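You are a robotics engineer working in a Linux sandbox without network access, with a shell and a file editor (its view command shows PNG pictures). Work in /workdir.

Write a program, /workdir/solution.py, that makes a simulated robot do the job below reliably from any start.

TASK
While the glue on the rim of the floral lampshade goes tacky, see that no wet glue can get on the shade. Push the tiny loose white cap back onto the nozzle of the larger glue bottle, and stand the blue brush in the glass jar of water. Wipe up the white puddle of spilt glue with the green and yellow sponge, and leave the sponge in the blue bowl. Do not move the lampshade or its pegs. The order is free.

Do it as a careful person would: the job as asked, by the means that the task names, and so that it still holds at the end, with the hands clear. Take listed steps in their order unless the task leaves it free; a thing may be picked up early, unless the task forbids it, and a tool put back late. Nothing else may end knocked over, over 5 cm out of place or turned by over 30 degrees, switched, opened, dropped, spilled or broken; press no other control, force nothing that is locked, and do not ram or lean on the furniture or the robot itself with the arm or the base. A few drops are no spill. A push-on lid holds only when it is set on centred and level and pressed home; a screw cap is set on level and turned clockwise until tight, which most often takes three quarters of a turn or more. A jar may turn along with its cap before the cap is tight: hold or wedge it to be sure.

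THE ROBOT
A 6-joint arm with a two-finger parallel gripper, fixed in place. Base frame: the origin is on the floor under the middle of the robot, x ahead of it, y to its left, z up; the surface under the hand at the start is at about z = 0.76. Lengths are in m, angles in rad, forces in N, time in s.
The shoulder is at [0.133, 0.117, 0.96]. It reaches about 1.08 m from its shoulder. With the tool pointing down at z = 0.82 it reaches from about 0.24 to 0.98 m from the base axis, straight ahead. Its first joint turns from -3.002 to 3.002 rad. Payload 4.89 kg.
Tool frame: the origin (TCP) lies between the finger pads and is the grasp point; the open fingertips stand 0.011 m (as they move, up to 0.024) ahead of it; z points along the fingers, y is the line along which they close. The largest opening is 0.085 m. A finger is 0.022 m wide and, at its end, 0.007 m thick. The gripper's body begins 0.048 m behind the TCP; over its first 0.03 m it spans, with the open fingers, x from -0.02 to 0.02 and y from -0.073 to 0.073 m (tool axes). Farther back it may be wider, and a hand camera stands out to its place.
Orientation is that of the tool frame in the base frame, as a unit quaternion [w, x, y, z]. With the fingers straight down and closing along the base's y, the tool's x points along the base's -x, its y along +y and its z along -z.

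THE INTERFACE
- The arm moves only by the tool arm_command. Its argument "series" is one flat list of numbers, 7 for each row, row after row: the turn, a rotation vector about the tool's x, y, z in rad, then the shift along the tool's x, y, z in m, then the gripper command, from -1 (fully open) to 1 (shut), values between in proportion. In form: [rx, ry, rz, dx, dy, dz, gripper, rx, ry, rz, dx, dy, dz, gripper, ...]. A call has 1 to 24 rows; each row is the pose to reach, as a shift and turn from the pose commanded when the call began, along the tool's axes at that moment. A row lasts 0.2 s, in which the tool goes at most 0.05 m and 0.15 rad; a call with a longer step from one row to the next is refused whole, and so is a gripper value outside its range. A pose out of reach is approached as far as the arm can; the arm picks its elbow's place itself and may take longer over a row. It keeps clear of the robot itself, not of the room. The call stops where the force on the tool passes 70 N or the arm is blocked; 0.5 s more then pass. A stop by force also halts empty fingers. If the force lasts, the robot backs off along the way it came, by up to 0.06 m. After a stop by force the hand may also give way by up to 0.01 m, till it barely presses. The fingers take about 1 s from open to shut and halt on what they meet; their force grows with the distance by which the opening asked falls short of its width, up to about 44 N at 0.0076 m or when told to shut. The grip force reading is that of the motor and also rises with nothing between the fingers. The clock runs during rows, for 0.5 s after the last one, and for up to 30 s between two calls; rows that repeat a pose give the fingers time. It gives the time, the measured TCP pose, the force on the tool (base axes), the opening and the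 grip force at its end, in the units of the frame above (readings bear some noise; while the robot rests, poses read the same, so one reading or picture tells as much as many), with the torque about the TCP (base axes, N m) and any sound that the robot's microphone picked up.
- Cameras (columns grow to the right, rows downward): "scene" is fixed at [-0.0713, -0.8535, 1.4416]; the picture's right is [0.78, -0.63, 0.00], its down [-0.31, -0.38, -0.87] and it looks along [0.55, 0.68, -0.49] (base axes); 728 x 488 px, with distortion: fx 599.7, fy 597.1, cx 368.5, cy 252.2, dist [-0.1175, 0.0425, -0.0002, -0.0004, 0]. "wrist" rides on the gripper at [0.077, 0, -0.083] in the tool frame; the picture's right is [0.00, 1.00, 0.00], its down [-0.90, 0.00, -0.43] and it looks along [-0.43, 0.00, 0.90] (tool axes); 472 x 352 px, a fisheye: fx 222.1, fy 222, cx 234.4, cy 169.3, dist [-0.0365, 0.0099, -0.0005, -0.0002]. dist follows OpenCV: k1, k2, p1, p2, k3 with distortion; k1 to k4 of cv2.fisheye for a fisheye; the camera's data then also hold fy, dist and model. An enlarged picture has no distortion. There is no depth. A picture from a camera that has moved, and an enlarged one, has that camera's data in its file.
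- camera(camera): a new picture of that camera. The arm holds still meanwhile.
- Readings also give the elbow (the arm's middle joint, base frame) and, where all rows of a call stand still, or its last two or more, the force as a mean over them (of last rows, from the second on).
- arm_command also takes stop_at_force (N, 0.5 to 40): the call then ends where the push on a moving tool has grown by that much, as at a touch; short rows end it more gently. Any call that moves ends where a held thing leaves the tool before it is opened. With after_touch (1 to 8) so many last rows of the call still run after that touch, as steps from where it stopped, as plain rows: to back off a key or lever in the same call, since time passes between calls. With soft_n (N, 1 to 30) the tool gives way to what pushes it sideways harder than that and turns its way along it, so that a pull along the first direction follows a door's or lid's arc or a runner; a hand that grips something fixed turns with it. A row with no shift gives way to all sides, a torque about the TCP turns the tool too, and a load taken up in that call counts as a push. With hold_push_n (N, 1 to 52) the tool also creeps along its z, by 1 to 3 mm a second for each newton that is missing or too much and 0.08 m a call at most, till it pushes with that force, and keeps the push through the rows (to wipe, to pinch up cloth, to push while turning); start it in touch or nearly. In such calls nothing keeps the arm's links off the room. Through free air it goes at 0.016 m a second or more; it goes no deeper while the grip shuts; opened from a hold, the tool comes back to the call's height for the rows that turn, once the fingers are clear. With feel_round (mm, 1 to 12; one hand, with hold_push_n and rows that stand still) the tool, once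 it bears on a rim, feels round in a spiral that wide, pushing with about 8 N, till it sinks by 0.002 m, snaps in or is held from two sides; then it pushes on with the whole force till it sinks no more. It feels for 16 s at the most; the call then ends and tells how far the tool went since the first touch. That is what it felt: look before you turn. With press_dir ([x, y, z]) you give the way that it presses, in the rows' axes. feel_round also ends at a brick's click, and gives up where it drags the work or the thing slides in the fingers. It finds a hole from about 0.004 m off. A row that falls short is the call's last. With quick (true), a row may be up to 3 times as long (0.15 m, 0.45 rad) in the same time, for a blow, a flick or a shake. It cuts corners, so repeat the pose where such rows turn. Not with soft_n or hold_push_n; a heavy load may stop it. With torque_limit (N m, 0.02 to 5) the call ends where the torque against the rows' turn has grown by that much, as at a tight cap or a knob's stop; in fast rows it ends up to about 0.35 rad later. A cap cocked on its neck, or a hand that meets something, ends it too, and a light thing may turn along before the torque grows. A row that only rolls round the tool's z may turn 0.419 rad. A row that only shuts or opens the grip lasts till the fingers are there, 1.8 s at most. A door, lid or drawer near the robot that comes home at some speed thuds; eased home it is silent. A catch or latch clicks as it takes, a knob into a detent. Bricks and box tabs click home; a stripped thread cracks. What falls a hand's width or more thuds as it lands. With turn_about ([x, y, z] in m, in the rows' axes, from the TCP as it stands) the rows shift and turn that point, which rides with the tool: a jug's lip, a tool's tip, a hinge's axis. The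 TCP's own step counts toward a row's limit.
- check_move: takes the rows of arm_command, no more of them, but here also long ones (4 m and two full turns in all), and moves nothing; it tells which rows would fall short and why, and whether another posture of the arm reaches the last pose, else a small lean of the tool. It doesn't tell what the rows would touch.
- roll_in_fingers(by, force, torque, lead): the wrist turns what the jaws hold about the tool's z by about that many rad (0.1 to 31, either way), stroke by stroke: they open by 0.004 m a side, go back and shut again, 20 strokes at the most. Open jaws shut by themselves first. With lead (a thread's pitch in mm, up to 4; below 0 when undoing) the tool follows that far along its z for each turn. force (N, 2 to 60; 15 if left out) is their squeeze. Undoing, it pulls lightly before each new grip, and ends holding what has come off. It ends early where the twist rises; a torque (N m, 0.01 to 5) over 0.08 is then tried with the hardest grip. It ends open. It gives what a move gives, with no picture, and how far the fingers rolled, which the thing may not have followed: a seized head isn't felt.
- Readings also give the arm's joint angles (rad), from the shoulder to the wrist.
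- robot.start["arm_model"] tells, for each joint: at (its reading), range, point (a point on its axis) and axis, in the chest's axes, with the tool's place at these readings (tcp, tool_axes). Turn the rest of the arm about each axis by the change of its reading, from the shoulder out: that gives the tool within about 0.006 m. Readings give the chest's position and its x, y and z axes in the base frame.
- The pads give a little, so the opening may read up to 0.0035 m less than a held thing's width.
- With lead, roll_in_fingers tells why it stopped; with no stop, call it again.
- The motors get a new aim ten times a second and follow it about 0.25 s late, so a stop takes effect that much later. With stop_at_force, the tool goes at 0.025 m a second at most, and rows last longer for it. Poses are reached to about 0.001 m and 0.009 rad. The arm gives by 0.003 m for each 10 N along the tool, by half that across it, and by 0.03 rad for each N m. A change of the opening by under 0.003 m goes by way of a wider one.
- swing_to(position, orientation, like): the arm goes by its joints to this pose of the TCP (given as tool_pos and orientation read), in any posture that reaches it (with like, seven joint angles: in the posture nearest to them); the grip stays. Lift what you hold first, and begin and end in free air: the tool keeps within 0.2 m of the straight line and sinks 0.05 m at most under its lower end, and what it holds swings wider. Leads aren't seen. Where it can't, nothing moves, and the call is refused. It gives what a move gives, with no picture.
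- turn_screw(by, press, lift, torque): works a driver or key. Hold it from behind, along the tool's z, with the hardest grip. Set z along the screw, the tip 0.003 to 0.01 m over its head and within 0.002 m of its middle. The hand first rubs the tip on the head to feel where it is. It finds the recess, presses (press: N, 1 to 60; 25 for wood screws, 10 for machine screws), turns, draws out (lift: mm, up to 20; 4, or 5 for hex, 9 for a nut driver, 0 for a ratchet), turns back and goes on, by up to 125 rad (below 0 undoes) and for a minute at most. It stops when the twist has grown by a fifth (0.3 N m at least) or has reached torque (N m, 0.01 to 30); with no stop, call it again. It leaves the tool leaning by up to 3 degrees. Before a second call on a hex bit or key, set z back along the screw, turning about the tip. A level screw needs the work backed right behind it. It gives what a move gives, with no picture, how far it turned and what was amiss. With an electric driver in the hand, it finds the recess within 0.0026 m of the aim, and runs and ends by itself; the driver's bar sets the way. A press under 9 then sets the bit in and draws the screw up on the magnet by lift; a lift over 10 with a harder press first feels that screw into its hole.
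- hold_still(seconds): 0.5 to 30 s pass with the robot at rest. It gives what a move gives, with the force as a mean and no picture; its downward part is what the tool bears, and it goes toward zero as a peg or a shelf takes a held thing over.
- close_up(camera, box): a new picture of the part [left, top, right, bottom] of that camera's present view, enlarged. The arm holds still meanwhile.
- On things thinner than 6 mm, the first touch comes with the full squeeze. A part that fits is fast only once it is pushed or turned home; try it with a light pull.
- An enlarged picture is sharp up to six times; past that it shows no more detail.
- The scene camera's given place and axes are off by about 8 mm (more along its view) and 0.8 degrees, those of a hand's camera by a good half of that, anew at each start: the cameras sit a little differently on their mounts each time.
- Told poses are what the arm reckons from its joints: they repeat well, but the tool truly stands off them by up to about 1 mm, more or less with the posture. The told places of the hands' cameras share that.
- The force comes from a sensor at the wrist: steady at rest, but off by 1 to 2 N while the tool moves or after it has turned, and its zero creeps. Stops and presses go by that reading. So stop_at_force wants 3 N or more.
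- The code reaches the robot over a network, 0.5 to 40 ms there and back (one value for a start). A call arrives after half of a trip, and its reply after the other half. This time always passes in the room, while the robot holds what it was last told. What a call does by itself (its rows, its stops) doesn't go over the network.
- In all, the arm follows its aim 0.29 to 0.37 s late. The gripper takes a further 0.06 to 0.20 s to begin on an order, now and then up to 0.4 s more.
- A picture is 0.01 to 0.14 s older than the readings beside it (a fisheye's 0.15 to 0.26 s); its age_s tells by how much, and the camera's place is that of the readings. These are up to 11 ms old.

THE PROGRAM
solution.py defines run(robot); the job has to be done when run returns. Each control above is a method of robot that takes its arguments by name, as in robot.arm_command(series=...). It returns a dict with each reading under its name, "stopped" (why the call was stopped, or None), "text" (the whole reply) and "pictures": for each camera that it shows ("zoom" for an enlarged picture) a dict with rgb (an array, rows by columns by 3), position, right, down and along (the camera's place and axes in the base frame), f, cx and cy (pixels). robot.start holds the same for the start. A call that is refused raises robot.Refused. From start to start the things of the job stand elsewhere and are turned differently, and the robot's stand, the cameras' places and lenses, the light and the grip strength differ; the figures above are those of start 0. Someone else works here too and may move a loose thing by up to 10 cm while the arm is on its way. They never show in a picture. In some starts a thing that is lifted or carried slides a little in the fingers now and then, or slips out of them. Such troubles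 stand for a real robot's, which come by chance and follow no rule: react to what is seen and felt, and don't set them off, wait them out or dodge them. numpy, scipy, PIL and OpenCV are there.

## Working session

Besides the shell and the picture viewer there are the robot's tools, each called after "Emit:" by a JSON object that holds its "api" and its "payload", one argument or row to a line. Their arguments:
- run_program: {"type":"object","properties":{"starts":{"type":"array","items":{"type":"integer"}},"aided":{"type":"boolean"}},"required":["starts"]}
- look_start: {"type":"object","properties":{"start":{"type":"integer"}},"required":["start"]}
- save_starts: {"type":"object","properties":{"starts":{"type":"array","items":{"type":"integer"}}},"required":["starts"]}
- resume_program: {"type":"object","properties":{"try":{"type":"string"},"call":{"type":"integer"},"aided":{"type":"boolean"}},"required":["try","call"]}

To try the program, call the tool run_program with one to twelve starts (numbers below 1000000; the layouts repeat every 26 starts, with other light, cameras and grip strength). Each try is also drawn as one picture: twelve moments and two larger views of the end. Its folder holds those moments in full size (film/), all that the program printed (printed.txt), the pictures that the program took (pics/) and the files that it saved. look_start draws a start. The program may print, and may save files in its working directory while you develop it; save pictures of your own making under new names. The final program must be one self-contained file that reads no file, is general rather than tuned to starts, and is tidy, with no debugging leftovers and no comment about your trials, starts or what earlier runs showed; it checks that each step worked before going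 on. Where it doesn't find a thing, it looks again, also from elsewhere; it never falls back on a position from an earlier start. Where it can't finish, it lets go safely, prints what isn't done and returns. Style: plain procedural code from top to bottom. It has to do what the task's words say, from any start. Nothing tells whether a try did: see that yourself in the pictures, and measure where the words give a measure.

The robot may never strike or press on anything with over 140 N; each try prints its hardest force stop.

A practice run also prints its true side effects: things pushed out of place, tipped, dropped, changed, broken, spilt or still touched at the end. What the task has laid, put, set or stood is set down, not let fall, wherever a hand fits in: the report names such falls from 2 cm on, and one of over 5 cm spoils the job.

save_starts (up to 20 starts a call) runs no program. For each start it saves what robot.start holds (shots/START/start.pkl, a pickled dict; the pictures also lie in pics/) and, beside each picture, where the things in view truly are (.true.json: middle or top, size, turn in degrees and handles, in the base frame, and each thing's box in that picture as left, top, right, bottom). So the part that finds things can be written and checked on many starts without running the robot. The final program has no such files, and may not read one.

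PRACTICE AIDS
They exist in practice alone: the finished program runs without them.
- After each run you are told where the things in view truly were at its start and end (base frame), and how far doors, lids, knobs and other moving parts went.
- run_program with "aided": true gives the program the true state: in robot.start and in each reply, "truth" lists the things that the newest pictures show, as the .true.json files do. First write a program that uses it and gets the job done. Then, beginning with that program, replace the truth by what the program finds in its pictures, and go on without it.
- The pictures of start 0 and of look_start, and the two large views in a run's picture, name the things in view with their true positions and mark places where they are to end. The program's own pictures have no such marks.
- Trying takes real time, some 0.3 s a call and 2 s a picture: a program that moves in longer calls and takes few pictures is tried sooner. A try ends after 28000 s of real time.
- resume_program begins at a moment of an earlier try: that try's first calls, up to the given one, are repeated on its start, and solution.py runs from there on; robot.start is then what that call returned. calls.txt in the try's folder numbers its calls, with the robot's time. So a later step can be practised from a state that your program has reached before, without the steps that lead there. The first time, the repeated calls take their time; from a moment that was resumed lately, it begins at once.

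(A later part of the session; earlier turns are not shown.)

View /workdir/dev/sheet_a.png

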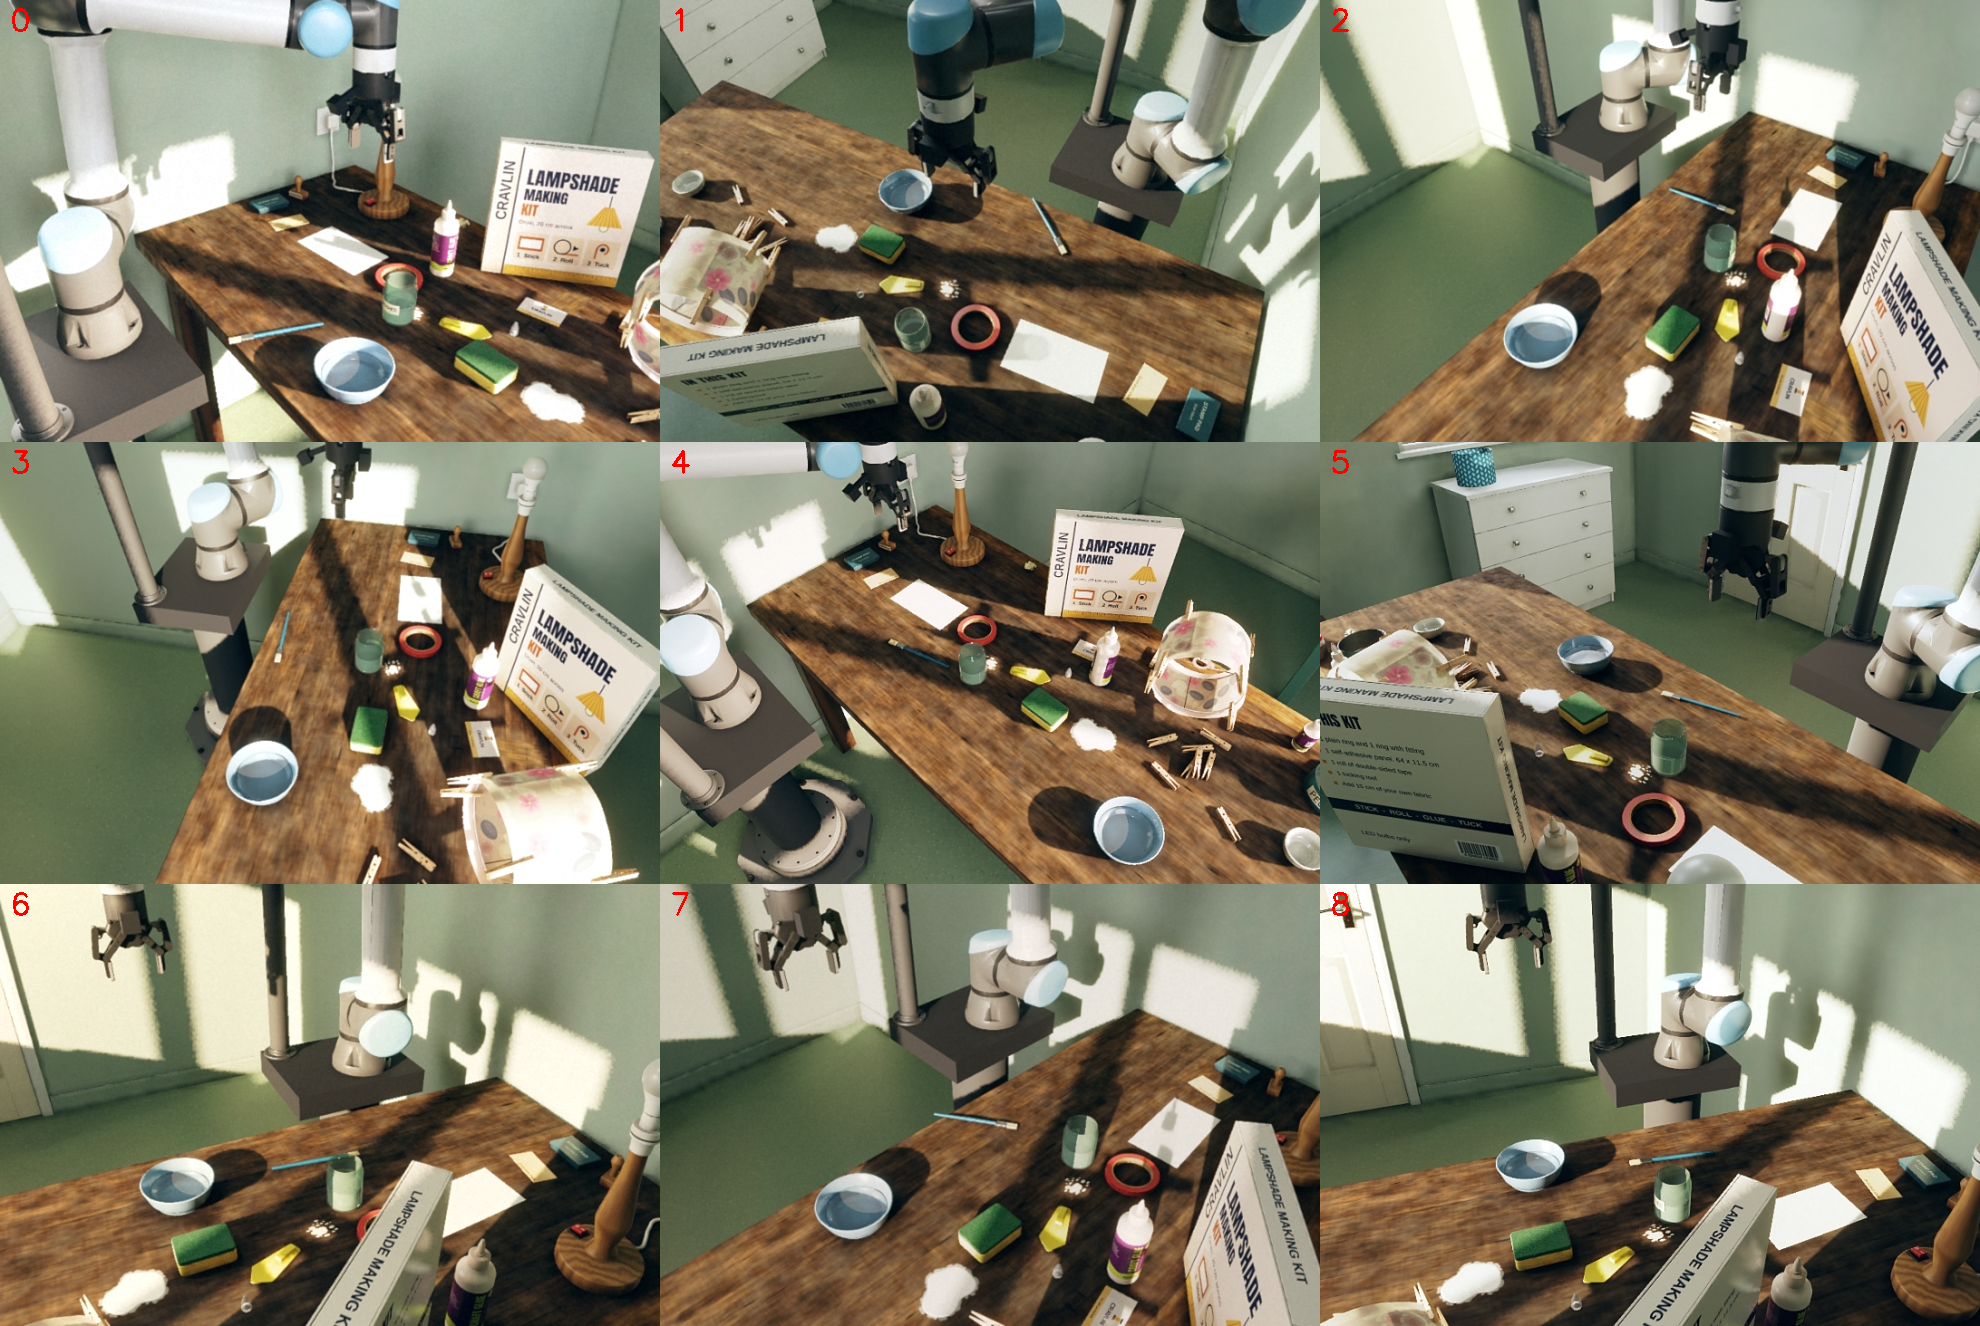

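View /workdir/dev/sheet_b.png

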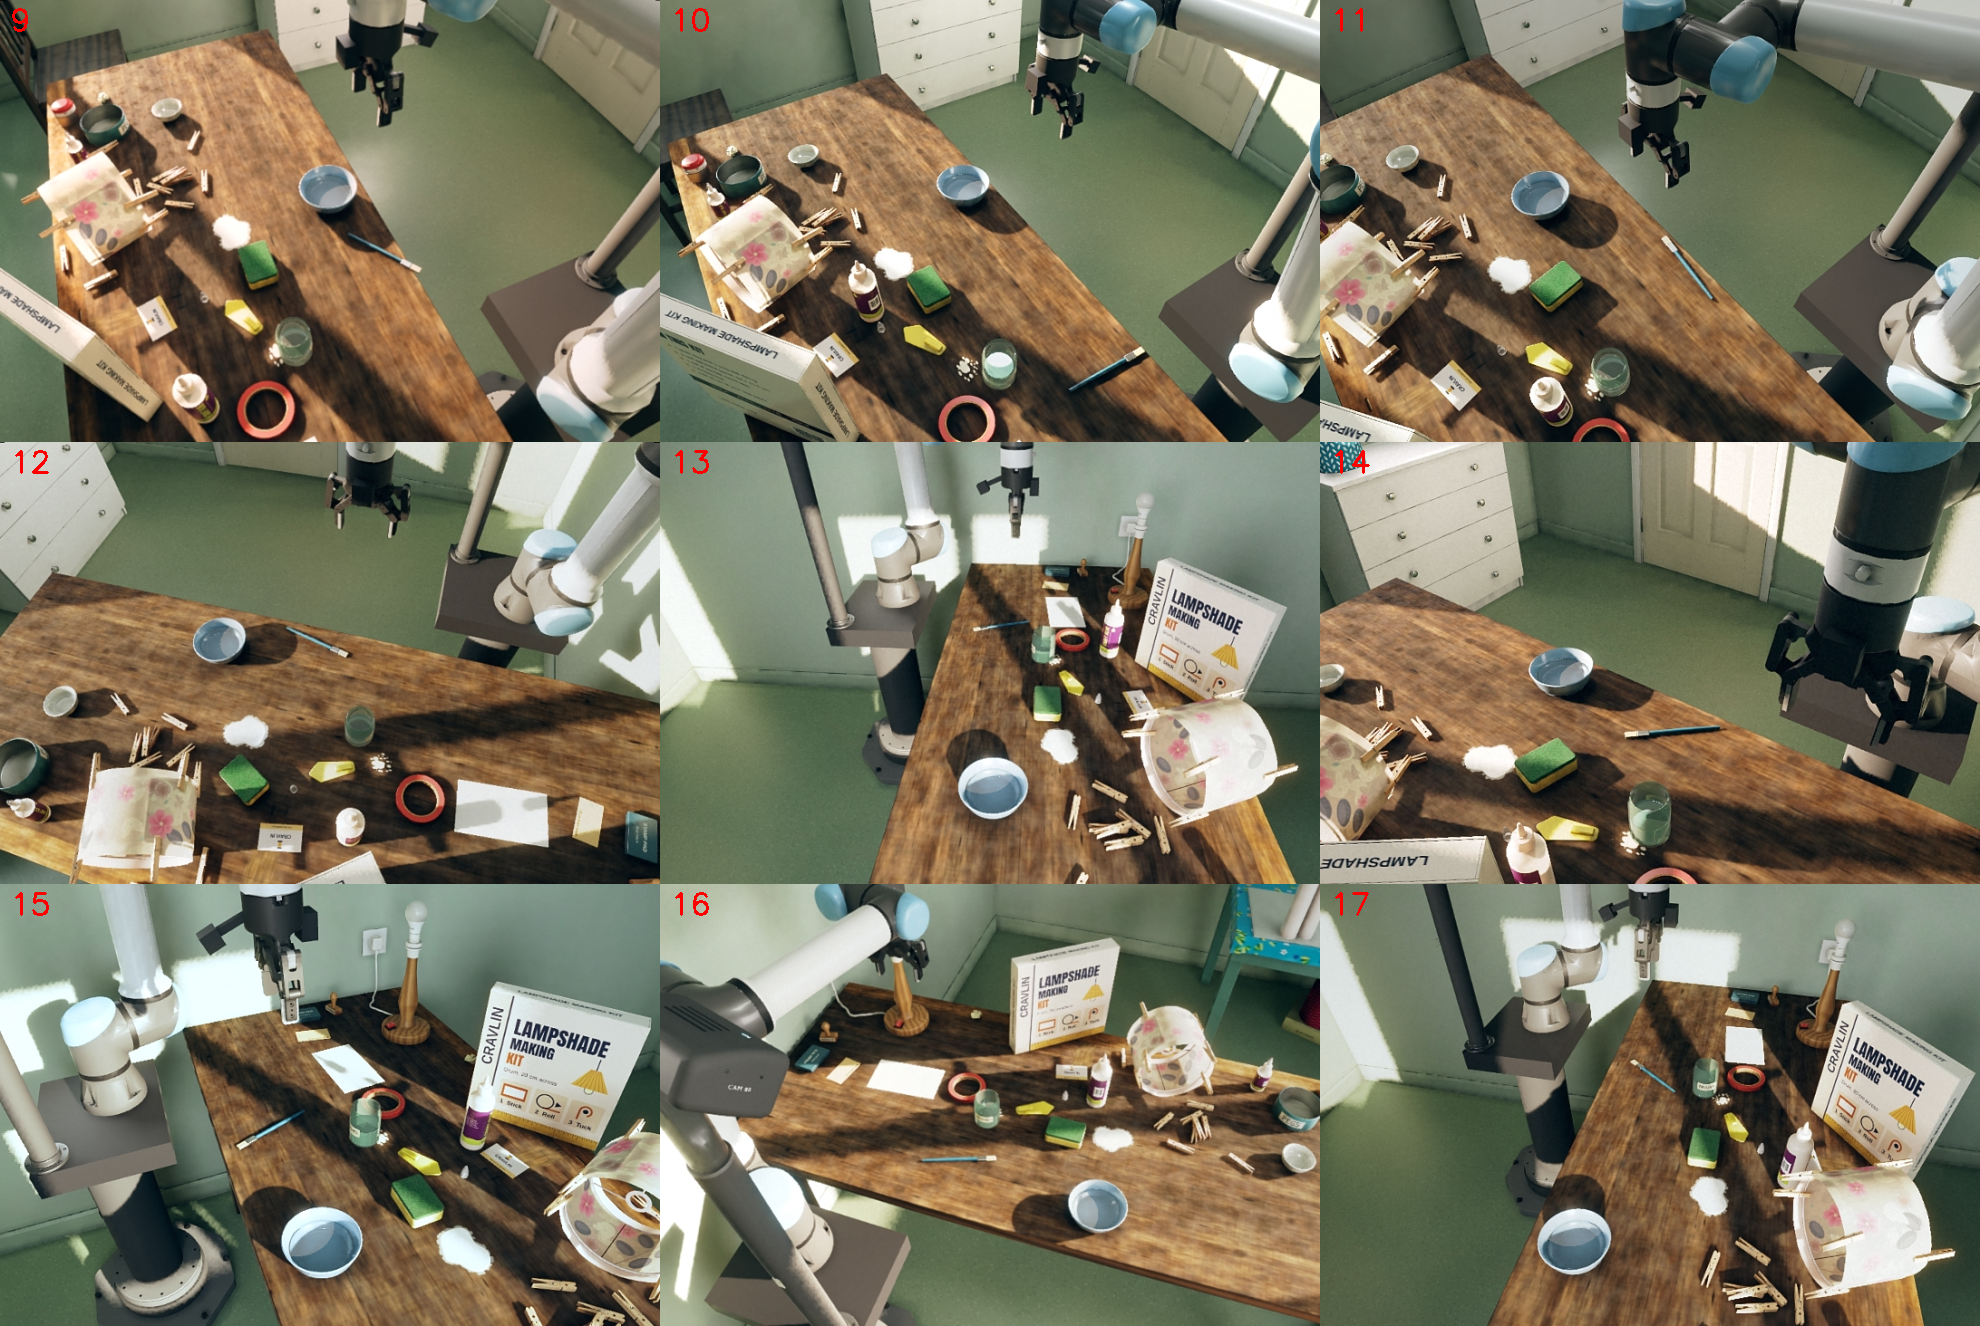

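View /workdir/dev/sheet_c.png

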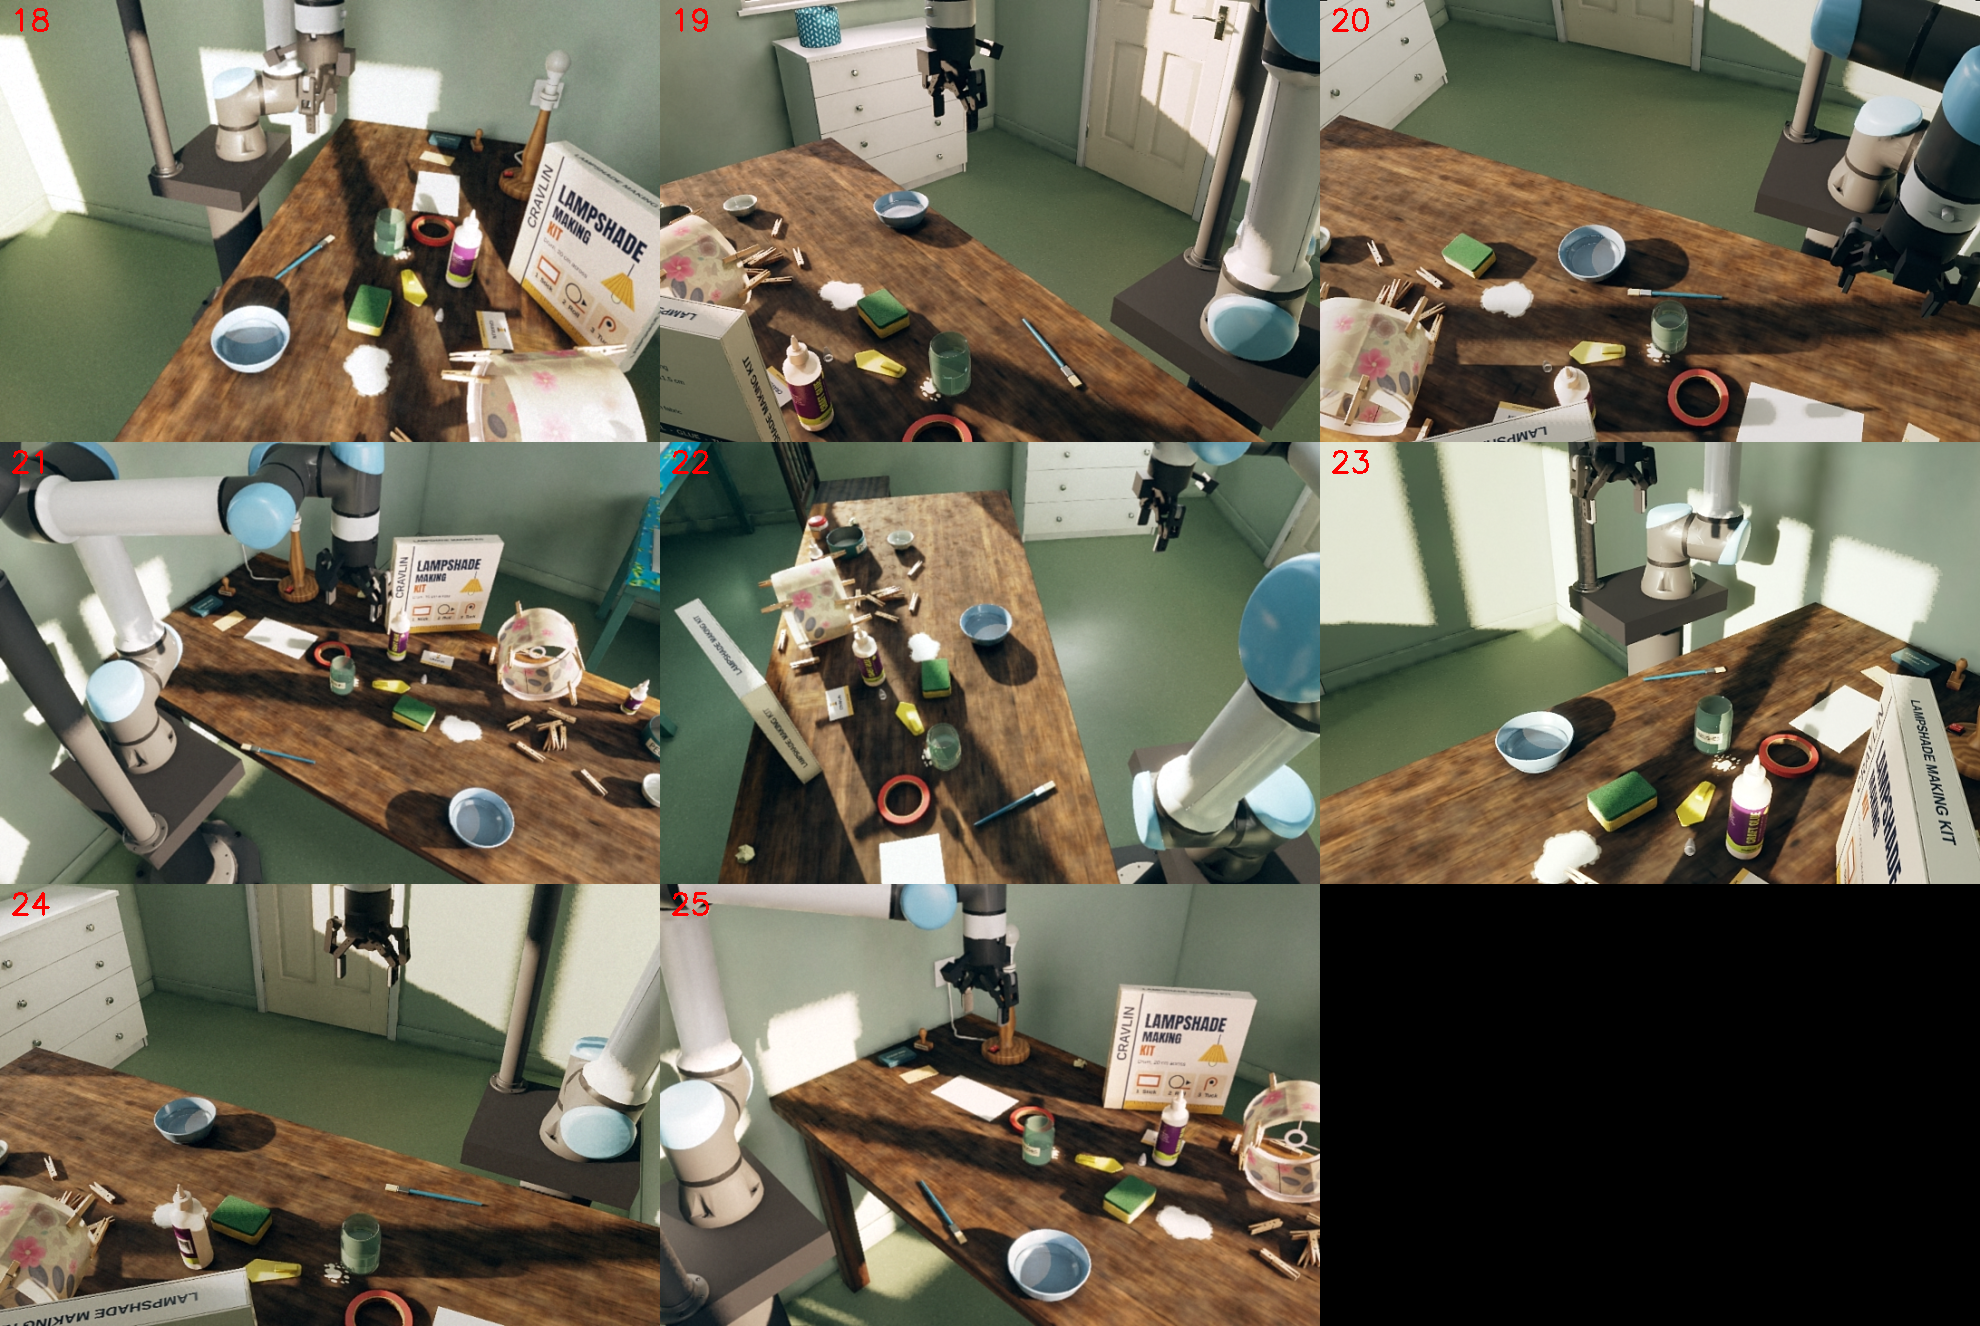

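```bash
cd /workdir; cat > dev/lay.py <<'E'
import pickle, json, numpy as np
allt={}
for s in range(26):
    d=pickle.load(open(f'shots/{s}/start.pkl','rb'))
    th={}
    for c in ('scene','wrist'):
        for t in json.load(open(f'shots/{s}/pics/000_{c}.true.json'))['things']: th[t['name']]=t
    def f(n):
        t=th.get(n)
        if not t: return '      -       '
        return '%.3f,%.3f'%tuple(t['centre'][:2])
    sp=th.get('sponge'); 
    c=np.array(sp['corners']); e=c[1]-c[0]
    w=d['pictures']['wrist']
    print(s,'tool',np.round(d['tool_pos'],2),'noz',f('glue nozzle'),'cap',f('nozzle cap'),'br',f('glue brush'),th['glue brush']['yaw'],'jar',f('brush jar'),'sp',f('sponge'),round(np.degrees(np.arctan2(e[1],e[0]))),'bowl',f('water bowl'), w['f'],np.round(w['position']-np.array(d['tool_pos']),4))
    for n,t in th.items(): allt.setdefault(n,[]).append(t)
for n,l in allt.items():
    print(n,len(l),l[0].get('size'),l[0].get('foot_top_z'),set(tuple(t['centre']) for t in l) if len(set(tuple(t['centre']) for t in l))<5 else '')
E
python3 dev/lay.py
```

```text
0 tool [ 0.57 -0.16  1.08] noz 0.753,-0.213 cap 0.700,-0.450 br 0.340,-0.164 158.0 jar 0.560,-0.270 sp 0.570,-0.480 90 bowl 0.372,-0.354 222.1 [-0.0764 -0.0004  0.0825]
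1 tool [ 0.57 -0.25  1.12] noz 0.851,-0.166 cap 0.700,-0.450 br 0.323,-0.152 49.0 jar 0.729,-0.282 sp 0.570,-0.480 90 bowl 0.415,-0.510 222.1 [-0.0767  0.0001  0.0827]
2 tool [ 0.5  -0.24  1.11] noz 0.773,-0.401 cap       -        br 0.440,-0.155 5.0 jar 0.587,-0.310 sp 0.620,-0.530 90 bowl 0.436,-0.693 222.1 [-0.0767 -0.0002  0.0826]
3 tool [ 0.45 -0.13  1.09] noz 0.789,-0.344 cap       -        br 0.307,-0.224 -83.0 jar 0.536,-0.279 sp 0.570,-0.480 90 bowl 0.390,-0.634 222.1 [-0.0763  0.      0.0826]
4 tool [ 0.56 -0.05  1.07] noz 0.747,-0.562 cap       -        br 0.487,-0.179 105.0 jar 0.535,-0.331 sp 0.570,-0.530 90 bowl 0.450,-0.837 222.1 [-0.0761  0.      0.0817]
5 tool [ 0.5  -0.15  1.09] noz 0.888,-0.113 cap       -        br 0.408,-0.289 -71.0 jar 0.589,-0.207 sp 0.620,-0.430 90 bowl 0.487,-0.593 222.1 [-0.0767 -0.0001  0.0827]
6 tool [ 0.09 -0.52  1.12] noz 0.817,-0.227 cap       -        br 0.359,-0.258 82.0 jar 0.492,-0.260 sp 0.520,-0.530 90 bowl 0.357,-0.536 222.1 [-0.0766  0.0003  0.0822]
7 tool [ 0.19 -0.53  1.14] noz 0.771,-0.368 cap       -        br 0.320,-0.294 34.0 jar 0.545,-0.220 sp 0.570,-0.480 90 bowl 0.375,-0.625 222.1 [-0.0768 -0.0002  0.0828]
8 tool [ 0.31 -0.44  1.17] noz 0.913,-0.190 cap       -        br 0.442,-0.173 -97.0 jar 0.599,-0.235 sp 0.620,-0.480 90 bowl 0.407,-0.462 222.1 [-0.0762 -0.0002  0.0828]
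9 tool [ 0.34 -0.44  1.17] noz 0.755,-0.223 cap       -        br 0.301,-0.412 125.0 jar 0.560,-0.270 sp 0.570,-0.480 90 bowl 0.355,-0.607 222.1 [-0.0776  0.0001  0.0823]
10 tool [ 0.27 -0.53  1.11] noz 0.699,-0.550 cap       -        br 0.357,-0.174 176.0 jar 0.546,-0.283 sp 0.570,-0.530 90 bowl 0.344,-0.764 222.1 [-0.0764  0.0002  0.0824]
11 tool [ 0.34 -0.48  1.07] noz 0.674,-0.331 cap       -        br 0.288,-0.423 -96.0 jar 0.560,-0.320 sp 0.538,-0.551 97 bowl 0.441,-0.771 222.1 [-0.0769 -0.0003  0.0825]
12 tool [ 0.3  -0.4   1.17] noz 0.759,-0.310 cap       -        br 0.309,-0.513 76.0 jar 0.535,-0.344 sp 0.712,-0.558 151 bowl 0.392,-0.746 222.1 [-0.0772 -0.0005  0.0822]
13 tool [ 0.48 -0.2   1.12] noz 0.753,-0.235 cap       -        br 0.427,-0.110 -161.0 jar 0.560,-0.270 sp 0.570,-0.480 90 bowl 0.461,-0.751 222.1 [-0.0766 -0.0004  0.0827]
14 tool [ 0.56 -0.05  1.13] noz 0.745,-0.338 cap       -        br 0.349,-0.361 -49.0 jar 0.560,-0.270 sp 0.558,-0.496 164 bowl 0.352,-0.640 222.1 [-0.0767  0.0004  0.0822]
15 tool [ 0.36 -0.43  1.18] noz 0.771,-0.423 cap       -        br 0.382,-0.215 -160.0 jar 0.560,-0.320 sp 0.570,-0.530 90 bowl 0.367,-0.562 222.1 [-0.0768 -0.0001  0.0824]
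16 tool [ 0.62 -0.04  1.15] noz 0.715,-0.534 cap       -        br 0.413,-0.244 -70.0 jar 0.560,-0.270 sp 0.570,-0.480 90 bowl 0.364,-0.602 222.1 [-0.0767 -0.0003  0.0823]
17 tool [ 0.47 -0.31  1.16] noz 0.816,-0.479 cap       -        br 0.442,-0.171 142.0 jar 0.592,-0.206 sp 0.620,-0.430 90 bowl 0.416,-0.740 222.1 [-0.0765  0.0004  0.0822]
18 tool [ 0.44 -0.37  1.11] noz 0.724,-0.328 cap 0.700,-0.450 br 0.393,-0.358 68.0 jar 0.560,-0.270 sp 0.570,-0.480 90 bowl 0.393,-0.626 222.1 [-0.0767  0.0005  0.0825]
19 tool [ 0.36 -0.45  1.14] noz 0.720,-0.341 cap       -        br 0.333,-0.216 78.0 jar 0.510,-0.270 sp 0.520,-0.480 90 bowl 0.299,-0.775 222.1 [-0.0777  0.0002  0.0821]
20 tool [0.61 0.01 1.15] noz 0.752,-0.356 cap       -        br 0.465,-0.296 -72.0 jar 0.560,-0.270 sp 0.547,-0.726 171 bowl 0.454,-0.480 222.1 [-0.0771  0.0003  0.0826]
21 tool [ 0.37 -0.37  1.17] noz 0.706,-0.335 cap       -        br 0.236,-0.259 108.0 jar 0.510,-0.270 sp 0.520,-0.480 90 bowl 0.320,-0.730 222.1 [-0.0776 -0.0001  0.0822]
22 tool [ 0.13 -0.49  1.15] noz 0.722,-0.510 cap       -        br 0.428,-0.144 -159.0 jar 0.560,-0.270 sp 0.570,-0.480 90 bowl 0.430,-0.630 222.1 [-0.077  -0.0007  0.0823]
23 tool [ 0.41 -0.39  1.16] noz 0.791,-0.431 cap       -        br 0.383,-0.207 66.0 jar 0.590,-0.314 sp 0.620,-0.530 90 bowl 0.425,-0.582 222.1 [-0.0763  0.      0.0823]
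24 tool [ 0.22 -0.42  1.15] noz 0.616,-0.559 cap       -        br 0.306,-0.235 -81.0 jar 0.503,-0.303 sp 0.520,-0.530 90 bowl 0.337,-0.791 222.1 [-0.0775 -0.0001  0.0825]
25 tool [ 0.56 -0.21  1.08] noz 0.799,-0.528 cap       -        br 0.356,-0.291 -106.0 jar 0.610,-0.320 sp 0.622,-0.543 177 bowl 0.376,-0.535 222.1 [-0.077   0.0004  0.0823]
glue nozzle 26 [0.028, 0.03, 0.043] [0.898, 0.941] 
glue brush 26 [0.185, 0.014, 0.008] [0.759, 0.769] 
brush jar 26 [0.066, 0.066, 0.09] [0.76, 0.85] 
sponge 26 None None 
water bowl 26 [0.136, 0.133, 0.046] [0.76, 0.806] 
large glue bottle 6 [0.052, 0.052, 0.149] [0.76, 0.909] 
double-sided tape roll 12 [0.102, 0.102, 0.012] [0.76, 0.772] {(0.7, -0.13, 0.766), (0.65, -0.18, 0.766), (0.65, -0.23, 0.766), (0.7, -0.23, 0.766)}
lining panel 11 [0.2, 0.115, 0.001] [0.76, 0.761] {(0.685, 0.05, 0.76), (0.635, 0.0, 0.76), (0.635, -0.05, 0.76), (0.685, -0.05, 0.76)}
tucking tool 11 [0.103, 0.047, 0.011] [0.76, 0.771] 
light bulb 6 [0.056, 0.056, 0.103] [1.035, 1.139] {(0.915, 0.05, 1.087), (0.865, 0.1, 1.087), (0.865, 0.05, 1.087)}
shade ring 6 [0.042, 0.042, 0.011] [1.025, 1.036] {(0.865, 0.1, 1.03), (0.915, 0.05, 1.03), (0.865, 0.05, 1.03)}
nozzle cap 3 [0.015, 0.015, 0.029] [0.76, 0.789] {(0.7, -0.45, 0.774)}
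kit box lid 1 None None {(0.922, -0.389, 0.914)}
lampshade kit box 1 [0.298, 0.044, 0.308] [0.76, 1.068] {(0.937, -0.371, 0.914)}
swing tag 3 [0.095, 0.055, 0.0] [0.76, 0.76] {(0.61, 0.19, 0.76), (0.61, 0.14, 0.76)}
lamp switch 4 None None {(0.815, 0.05, 0.796), (0.815, 0.1, 0.796)}
wooden lamp base 3 [0.14, 0.14, 0.298] [0.76, 1.058] {(0.865, 0.05, 0.909), (0.865, 0.1, 0.909)}
ink pad lid 1 None None {(0.62, 0.246, 0.775)}
ink pad 1 [0.09, 0.06, 0.014] [0.76, 0.774] {(0.62, 0.25, 0.767)}
rubber stamp 1 [0.05, 0.028, 0.064] [0.76, 0.824] {(0.72, 0.25, 0.792)}
```

```bash
cd /workdir; cat > dev/base.py <<'E'
import time
import numpy as np
import cv2
from scipy.spatial.transform import Rotation as Rot

DOWN = np.diag([-1.0, 1.0, -1.0])
S = {}

def note(r):
    S['r'] = r
    S['p'] = np.array(r['tool_pos'], float)
    q = r['orientation']
    S['R'] = Rot.from_quat([q[1], q[2], q[3], q[0]]).as_matrix()
    return r

def down(yaw=0.0, tilt=0.0):
    return Rot.from_euler('z', yaw).as_matrix() @ DOWN @ Rot.from_euler('y', tilt).as_matrix()

def rows_to(p, R, g, step=0.04, turn=0.13):
    d = S['R'].T @ (np.asarray(p) - S['p'])
    rv = Rot.from_matrix(S['R'].T @ R).as_rotvec()
    n = int(max(1, np.ceil(np.linalg.norm(d) / step), np.ceil(np.linalg.norm(rv) / turn)))
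    return [list(rv * k / n) + list(d * k / n) + [g] for k in range(1, n + 1)]

def move(robot, p, R=None, g=None, step=0.04, **kw):
    R = S['R'] if R is None else R
    if g is not None: S['g'] = g
    while True:
        rows = rows_to(p, R, S['g'], step)
        r = note(robot.arm_command(series=[float(v) for row in rows[:24] for v in row], **kw))
        if len(rows) <= 24 or r['stopped']: return r

def project(pic, P):
    d = np.asarray(P, float) - pic['position']
    x, y, z = d @ pic['right'], d @ pic['down'], d @ pic['along']
    k = pic.get('dist')
    if pic.get('model') == 'fisheye':
        r = np.hypot(x, y) + 1e-12
        t = np.arctan2(r, z)
        td = t * (1 + k[0]*t**2 + k[1]*t**4 + k[2]*t**6 + k[3]*t**8)
        a, b = x / r * td, y / r * td
    else:
        a, b = x / z, y / z
        if k is not None:
            r2 = a*a + b*b
            s = 1 + k[0]*r2 + k[1]*r2*r2 + k[4]*r2**3
            a, b = a*s + 2*k[2]*a*b + k[3]*(r2+2*a*a), b*s + k[2]*(r2+2*b*b) + 2*k[3]*a*b
    return np.stack([pic['cx'] + pic['f']*a, pic['cy'] + pic.get('fy', pic['f'])*b], -1)
E
cat dev/base.py > solution.py; cat >> solution.py <<'E'

def zoom(robot, pic, P, half):
    u, v = project(pic, P)
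    r = robot.close_up(camera='wrist', box=[float(u-half*1.34), float(v-half), float(u+half*1.34), float(v+half)])
    z = r['pictures']['zoom']
    print('zoom', u, v, {k: (v if k != 'rgb' else v.shape) for k, v in z.items()}, r['text'])
    return z

def run(robot):
    import os, sys
    print(os.getcwd(), os.listdir('.'), os.path.exists('/workdir/dev/base.py'), dir(robot))
    note(robot.start); S['g'] = -1
    print(robot.start.get('truth'))
    r = move(robot, [0.55, -0.45, 1.15], down(0))
    print(r['text'], r.keys(), r['pictures'].keys())
    r = robot.camera(camera='wrist'); print(r['text'], r.keys())
    pic = r['pictures']['wrist']
    zoom(robot, pic, [0.55, -0.45, 0.76], 110)
    zoom(robot, pic, [0.6, -0.6, 0.76], 60)
    zoom(robot, pic, [0.6, -0.3, 0.76], 40)
    r = move(robot, [0.68, -0.45, 0.87], down(0))
    pic = robot.camera(camera='wrist')['pictures']['wrist']
    zoom(robot, pic, [0.7, -0.45, 0.774], 29)
    r = move(robot, [0.68, -0.45, 1.0], down(0))
    r = move(robot, [0.70, -0.213, 1.0], down(0))
    pic = robot.camera(camera='wrist')['pictures']['wrist']
    zoom(robot, pic, [0.753, -0.213, 0.92], 40)
    zoom(robot, pic, [0.56, -0.27, 0.82], 60)
    r = move(robot, [0.36, -0.164, 1.0], down(0))
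    pic = robot.camera(camera='wrist')['pictures']['wrist']
    zoom(robot, pic, [0.34, -0.164, 0.764], 80)
    print(robot.camera(camera='scene').get('truth'))
E
```

```text
(no output)
```

Emit:
{"api": "run_program", "payload": {
  "starts": [0],
  "aided": true
}}

```text
start 0: the program crashed; ended at 2 s after 3 calls; force stops 0; side effects: sponge was laid on the spill, not wiped over it; picture: runs/003_start0/film.png
truly, at the start (base frame, m): glue nozzle middle [0.753, -0.213, 0.919], turned -1.0 degrees; glue brush middle [0.34, -0.164, 0.764], turned 158.0 degrees; brush jar middle [0.56, -0.27, 0.805], turned -90.0 degrees; sponge middle [0.57, -0.48, 0.776]; water bowl middle [0.372, -0.354, 0.783], turned -10.0 degrees; large glue bottle middle [0.753, -0.213, 0.834], turned -1.0 degrees; double-sided tape roll middle [0.65, -0.18, 0.766], turned -90.0 degrees; lining panel middle [0.635, 0.0, 0.76], turned -86.0 degrees; tucking tool middle [0.636, -0.382, 0.765], turned -65.0 degrees; light bulb middle [0.865, 0.1, 1.087], turned -90.0 degrees; shade ring middle [0.865, 0.1, 1.03], turned -90.0 degrees; nozzle cap middle [0.7, -0.45, 0.774], turned -90.0 degrees
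truly, at the end (base frame, m): glue nozzle middle [0.753, -0.213, 0.919], turned -1.0 degrees; glue brush middle [0.34, -0.164, 0.764], turned 158.0 degrees; brush jar middle [0.56, -0.27, 0.805], turned -90.0 degrees; sponge middle [0.57, -0.48, 0.776]; water bowl middle [0.372, -0.354, 0.783], turned -10.0 degrees; clothes peg middle [0.757, -0.639, 0.91], turned 17.0 degrees; peg lever middle [0.762, -0.644, 0.907], turned to 7.3 degrees (shut 0.0, open 15.0); tucking tool middle [0.636, -0.382, 0.765], turned -65.0 degrees; nozzle cap middle [0.7, -0.45, 0.774], turned -90.0 degrees; clothes peg middle [0.753, -0.629, 0.846], turned 19.0 degrees; peg lever middle [0.758, -0.635, 0.847], turned to 7.3 degrees (shut 0.0, open 15.0); kit box lid middle [0.922, -0.389, 0.914], turned to 0.0 degrees (shut 0.0, open 170.0); clothes peg middle [0.917, -0.607, 0.941], turned -159.0 degrees
truly, parts that move: peg lever turns from 0 (shut) to 15 (open) degrees: 7.3 at the start, 7.3 to 7.3 on the way, 7.3 at the end; peg lever turns from 0 (shut) to 15 (open) degrees: 7.3 at the start, 7.3 to 7.3 on the way, 7.3 at the end; kit box lid turns from 0 (shut) to 170 (open) degrees: 0 at the start, 0 to 0 on the way, 0 at the end
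, 0.052, 0.149], 'yaw': -1.0, 'tilt': 0, 'foot_top_z': [0.76, 0.909]}, {'name': 'double-sided tape roll', 'centre': [0.65, -0.18, 0.766], 'size': [0.102, 0.102, 0.012], 'yaw': -90.0, 'tilt': 0, 'foot_top_z': [0.76, 0.772]}, {'name': 'lining panel', 'centre': [0.635, 0.0, 0.76], 'size': [0.2, 0.115, 0.001], 'yaw': -86.0, 'tilt': 0, 'foot_top_z': [0.76, 0.761]}, {'name': 'tucking tool', 'centre': [0.636, -0.382, 0.765], 'size': [0.103, 0.047, 0.011], 'yaw': -65.0, 'tilt': 0, 'foot_top_z': [0.76, 0.771]}, {'name': 'light bulb', 'centre': [0.865, 0.1, 1.087], 'size': [0.056, 0.056, 0.103], 'yaw': -90.0, 'tilt': 0, 'foot_top_z': [1.035, 1.139]}, {'name': 'shade ring', 'centre': [0.865, 0.1, 1.03], 'size': [0.042, 0.042, 0.011], 'yaw': -90.0, 'tilt': 0, 'foot_top_z': [1.025, 1.036]}, {'name': 'nozzle cap', 'centre': [0.7, -0.45, 0.774], 'size': [0.015, 0.015, 0.029], 'yaw': -90.0, 'tilt': 0, 'foot_top_z': [0.76, 0.789]}]
t: 2.3
tool_pos: [0.5496, -0.4505, 1.1499]
orientation: [0.0, 0.0, 1.0, 0.001]
contact_force: [-0.4, 0.0, -0.3]
wrist_torque: [0.0, -0.04, 0.02]
grip_width: 0.0853
gripper_force: 0.1
joint angles: [-0.946, 0.391, 0.0, 1.079, 1.468, 1.569, -0.948]
elbow: [0.1601, -0.1279, 1.353]
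joints allow a turn about the tool's z of: [4.014, -2.094]
chest position: [-0.0001, 0.0001, 0.9598]
chest axes: [[1.0, -0.0001, 0.0], [0.0001, 1.0, 0.0], [0.0, 0.0, 1.0]] dict_keys(['stopped', 'text', 't', 'tool_pos', 'orientation', 'contact_force', 'wrist_torque', 'grip_width', 'gripper_force', 'joint angles', 'elbow', "joints allow a turn about the tool's z of", 'chest position', 'chest axes', 'truth', 'pictures']) dict_keys([])
taken dict_keys(['stopped', 'text', 'taken', 'truth', 'pictures'])
Traceback (most recent call last):
  File "solution.py", line 66, in run
    zoom(robot, pic, [0.55, -0.45, 0.76], 110)
    ~~~~^^^^^^^^^^^^^^^^^^^^^^^^^^^^^^^^^^^^^^
  File "solution.py", line 52, in zoom
    r = robot.close_up(camera='wrist', box=[float(u-half*1.34), float(v-half), float(u+half*1.34), float(v+half)])
Refused: -3.628293966473194 is not a number from 0 to 352
```

```bash
cd /workdir; cat runs/003_start0/printed.txt | head -c 600; cat >> dev/base.py <<'E'

def zoom(robot, pic, P, half):
    u, v = project(pic, P)
    H, W = pic['rgb'].shape[:2]
    box = [max(0, u-half*1.34), max(0, v-half), min(W, u+half*1.34), min(H, v+half)]
    r = robot.close_up(camera='wrist', box=[float(b) for b in box])
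    return r['pictures']['zoom']
E
cat dev/base.py > solution.py; cat >> solution.py <<'E'

def run(robot):
    note(robot.start); S['g'] = -1
    r = move(robot, [0.55, -0.45, 1.15], down(0))
    r = robot.camera(camera='wrist')
    pic = r['pictures']['wrist']
    z=zoom(robot, pic, [0.57, -0.45, 0.76], 110)
    print({k: (v if k != 'rgb' else v.shape) for k, v in z.items()})
    zoom(robot, pic, [0.6, -0.6, 0.76], 60)
    zoom(robot, pic, [0.6, -0.3, 0.76], 40)
    r = move(robot, [0.68, -0.45, 0.87], down(0))
    pic = robot.camera(camera='wrist')['pictures']['wrist']
    z=zoom(robot, pic, [0.7, -0.45, 0.774], 29)
    print({k: (v if k != 'rgb' else v.shape) for k, v in z.items()})
    r = move(robot, [0.68, -0.45, 1.0], down(0))
    r = move(robot, [0.70, -0.213, 1.0], down(0))
    pic = robot.camera(camera='wrist')['pictures']['wrist']
    zoom(robot, pic, [0.753, -0.213, 0.92], 40)
    zoom(robot, pic, [0.56, -0.27, 0.82], 60)
    r = move(robot, [0.36, -0.164, 1.0], down(0))
    pic = robot.camera(camera='wrist')['pictures']['wrist']
    zoom(robot, pic, [0.34, -0.164, 0.764], 80)
E
```

```text
/workdir/runs/003_start0 ['.link', 'solution.py', 'printed.txt', 'pics'] True ['Refused', '__class__', '__delattr__', '__dict__', '__dir__', '__doc__', '__eq__', '__firstlineno__', '__format__', '__ge__', '__getattr__', '__getattribute__', '__getstate__', '__gt__', '__hash__', '__init__', '__init_subclass__', '__le__', '__lt__', '__module__', '__ne__', '__new__', '__reduce__', '__reduce_ex__', '__repr__', '__setattr__', '__sizeof__', '__static_attributes__', '__str__', '__subclasshook__', '__weakref__', '_answer', '_n', 'start']
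[{'name': 'glue nozzle', 'centre': [0.753, -0.213, 0.919], 'size'
```

Emit:
{"api": "run_program", "payload": {
  "starts": [0],
  "aided": true
}}

```text
start 0: the program ran to its end; ended at 11 s after 16 calls; force stops 0; side effects: sponge was laid on the spill, not wiped over it; picture: runs/004_start0/film.png
truly, at the start (base frame, m): glue nozzle middle [0.753, -0.213, 0.919], turned -1.0 degrees; glue brush middle [0.34, -0.164, 0.764], turned 158.0 degrees; brush jar middle [0.56, -0.27, 0.805], turned -90.0 degrees; sponge middle [0.57, -0.48, 0.776]; water bowl middle [0.372, -0.354, 0.783], turned -10.0 degrees; large glue bottle middle [0.753, -0.213, 0.834], turned -1.0 degrees; double-sided tape roll middle [0.65, -0.18, 0.766], turned -90.0 degrees; lining panel middle [0.635, 0.0, 0.76], turned -86.0 degrees; tucking tool middle [0.636, -0.382, 0.765], turned -65.0 degrees; light bulb middle [0.865, 0.1, 1.087], turned -90.0 degrees; shade ring middle [0.865, 0.1, 1.03], turned -90.0 degrees; nozzle cap middle [0.7, -0.45, 0.774], turned -90.0 degrees
truly, at the end (base frame, m): glue nozzle middle [0.753, -0.213, 0.919], turned -1.0 degrees; glue brush middle [0.34, -0.164, 0.764], turned 158.0 degrees; brush jar middle [0.56, -0.27, 0.805], turned -90.0 degrees; sponge middle [0.57, -0.48, 0.776]; water bowl middle [0.372, -0.354, 0.783], turned -10.0 degrees; double-sided tape roll middle [0.65, -0.18, 0.766], turned -90.0 degrees; lining panel middle [0.635, 0.0, 0.76], turned -86.0 degrees; tucking tool middle [0.636, -0.382, 0.765], turned -65.0 degrees; large glue bottle middle [0.753, -0.213, 0.834], turned -1.0 degrees
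truly, parts that move: peg lever turns from 0 (shut) to 15 (open) degrees: 7.3 at the start, 7.3 to 7.3 on the way, 7.3 at the end; peg lever turns from 0 (shut) to 15 (open) degrees: 7.3 at the start, 7.3 to 7.3 on the way, 7.3 at the end; kit box lid turns from 0 (shut) to 170 (open) degrees: 0 at the start, 0 to 0 on the way, 0 at the end; peg lever turns from 0 (shut) to 15 (open) degrees: -0 at the start, -0 to -0 on the way, -0 at the end; lamp switch turns from -11 (shut) to 11 (open) degrees: -11 at the start, -11 to -11 on the way, -11 at the end
{'position': array([ 0.4732, -0.4505,  1.2321]), 'right': array([-2.0e-04,  1.0e+00,  2.1e-03]), 'down': array([ 9.027e-01, -8.000e-04,  4.305e-01]), 'along': array([ 0.4305,  0.0019, -0.9027]), 'f': 216.2, 'cx': 236.4, 'cy': 333.2, 'age_s': 0.207, 'rgb': (472, 472, 3)}
{'position': array([ 0.6043, -0.4503,  0.9517]), 'right': array([-4.e-04,  1.e+00,  9.e-04]), 'down': array([0.9033, 0.    , 0.429 ]), 'along': array([ 0.429 ,  0.0011, -0.9033]), 'f': 1316.9, 'cx': 234.6, 'cy': 166.0, 'age_s': 0.199, 'rgb': (472, 472, 3)}
```

```bash
cd /workdir; ls runs/004_start0 runs/004_start0/pics; cat runs/004_start0/calls.txt | cut -c1-150; cat > dev/mont.py <<'E'
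import sys, cv2, numpy as np, glob
out=sys.argv[1]; cols=int(sys.argv[2]); size=int(sys.argv[3]); files=sys.argv[4:]
ims=[]
for f in files:
    im=cv2.imread(f); s=size/max(im.shape[:2]); im=cv2.resize(im,None,fx=s,fy=s,interpolation=cv2.INTER_AREA if s<1 else cv2.INTER_CUBIC)
    ims.append((im,f))
H=max(i.shape[0] for i,_ in ims)
o=[]
for im,f in ims:
    c=np.zeros((H,size,3),np.uint8); c[:im.shape[0],:im.shape[1]]=im[:H,:size]
    p=f.split('/'); cv2.putText(c,(p[1] if len(p)>2 else '')+' '+p[-1][:-4],(3,12),0,0.4,(0,255,255),1); o.append(c)
while len(o)%cols: o.append(np.zeros_like(o[0]))
cv2.imwrite(out,np.vstack([np.hstack(o[i:i+cols]) for i in range(0,len(o),cols)]))
E
python3 dev/mont.py dev/m.png 4 472 runs/004_start0/pics/*.png; for f in runs/004_start0/pics/*zoom.json; do cat $f; echo; done
```

```text
runs/004_start0:
calls.txt
film
film.png
pics
printed.txt
solution.py

runs/004_start0/pics:
000_scene.json
000_scene.png
000_wrist.json
000_wrist.png
002_wrist.json
002_wrist.png
003_zoom.json
003_zoom.png
004_zoom.json
004_zoom.png
005_zoom.json
005_zoom.png
008_wrist.json
008_wrist.png
009_zoom.json
009_zoom.png
012_wrist.json
012_wrist.png
013_zoom.json
013_zoom.png
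014_zoom.json
014_zoom.png
017_wrist.json
017_wrist.png
018_zoom.json
018_zoom.png
1 2.6 s arm_command
2 2.6 s camera
3 2.7 s close_up
4 2.8 s close_up
5 2.8 s close_up
6 5.1 s arm_command
7 5.2 s camera
8 5.2 s close_up
9 6.7 s arm_command
10 8.5 s arm_command
11 8.6 s camera
12 8.6 s close_up
13 8.7 s close_up
14 11.3 s arm_command
15 11.3 s camera
16 11.3 s close_up
{"position": [0.4732, -0.4505, 1.2321], "right": [-0.0002, 1.0, 0.0021], "down": [0.9027, -0.0008, 0.4305], "along": [0.4305, 0.0019, -0.9027], "f": 216.2, "cx": 236.4, "cy": 333.2, "age_s": 0.207}
{"position": [0.4732, -0.4503, 1.2321], "right": [-0.0002, 1.0, 0.0016], "down": [0.9027, -0.0005, 0.4304], "along": [0.4304, 0.0014, -0.9027], "f": 499.0, "cx": 437.9, "cy": 355.8, "age_s": 0.176}
{"position": [0.4732, -0.4502, 1.2322], "right": [-0.0002, 1.0, 0.0012], "down": [0.9026, -0.0004, 0.4305], "along": [0.4305, 0.0011, -0.9026], "f": 807.8, "cx": -44.9, "cy": 405.4, "age_s": 0.203}
{"position": [0.6043, -0.4503, 0.9517], "right": [-0.0004, 1.0, 0.0009], "down": [0.9033, 0.0, 0.429], "along": [0.429, 0.0011, -0.9033], "f": 1316.9, "cx": 234.6, "cy": 166.0, "age_s": 0.199}
{"position": [0.6234, -0.2127, 1.0825], "right": [-0.0003, 1.0, -0.0034], "down": [0.9017, 0.0017, 0.4323], "along": [0.4323, -0.003, -0.9017], "f": 895.5, "cx": 235.0, "cy": 16.8, "age_s": 0.176}
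{"position": [0.6233, -0.2128, 1.0826], "right": [-0.0003, 1.0, -0.0029], "down": [0.9017, 0.0015, 0.4323], "along": [0.4323, -0.0026, -0.9017], "f": 429.1, "cx": 391.7, "cy": 583.1, "age_s": 0.202}
{"position": [0.2833, -0.165, 1.0835], "right": [-0.0006, 1.0, 0.0061], "down": [0.9031, -0.0021, 0.4292], "along": [0.4292, 0.0058, -0.9031], "f": 370.1, "cx": 237.5, "cy": 370.4, "age_s": 0.198}
```

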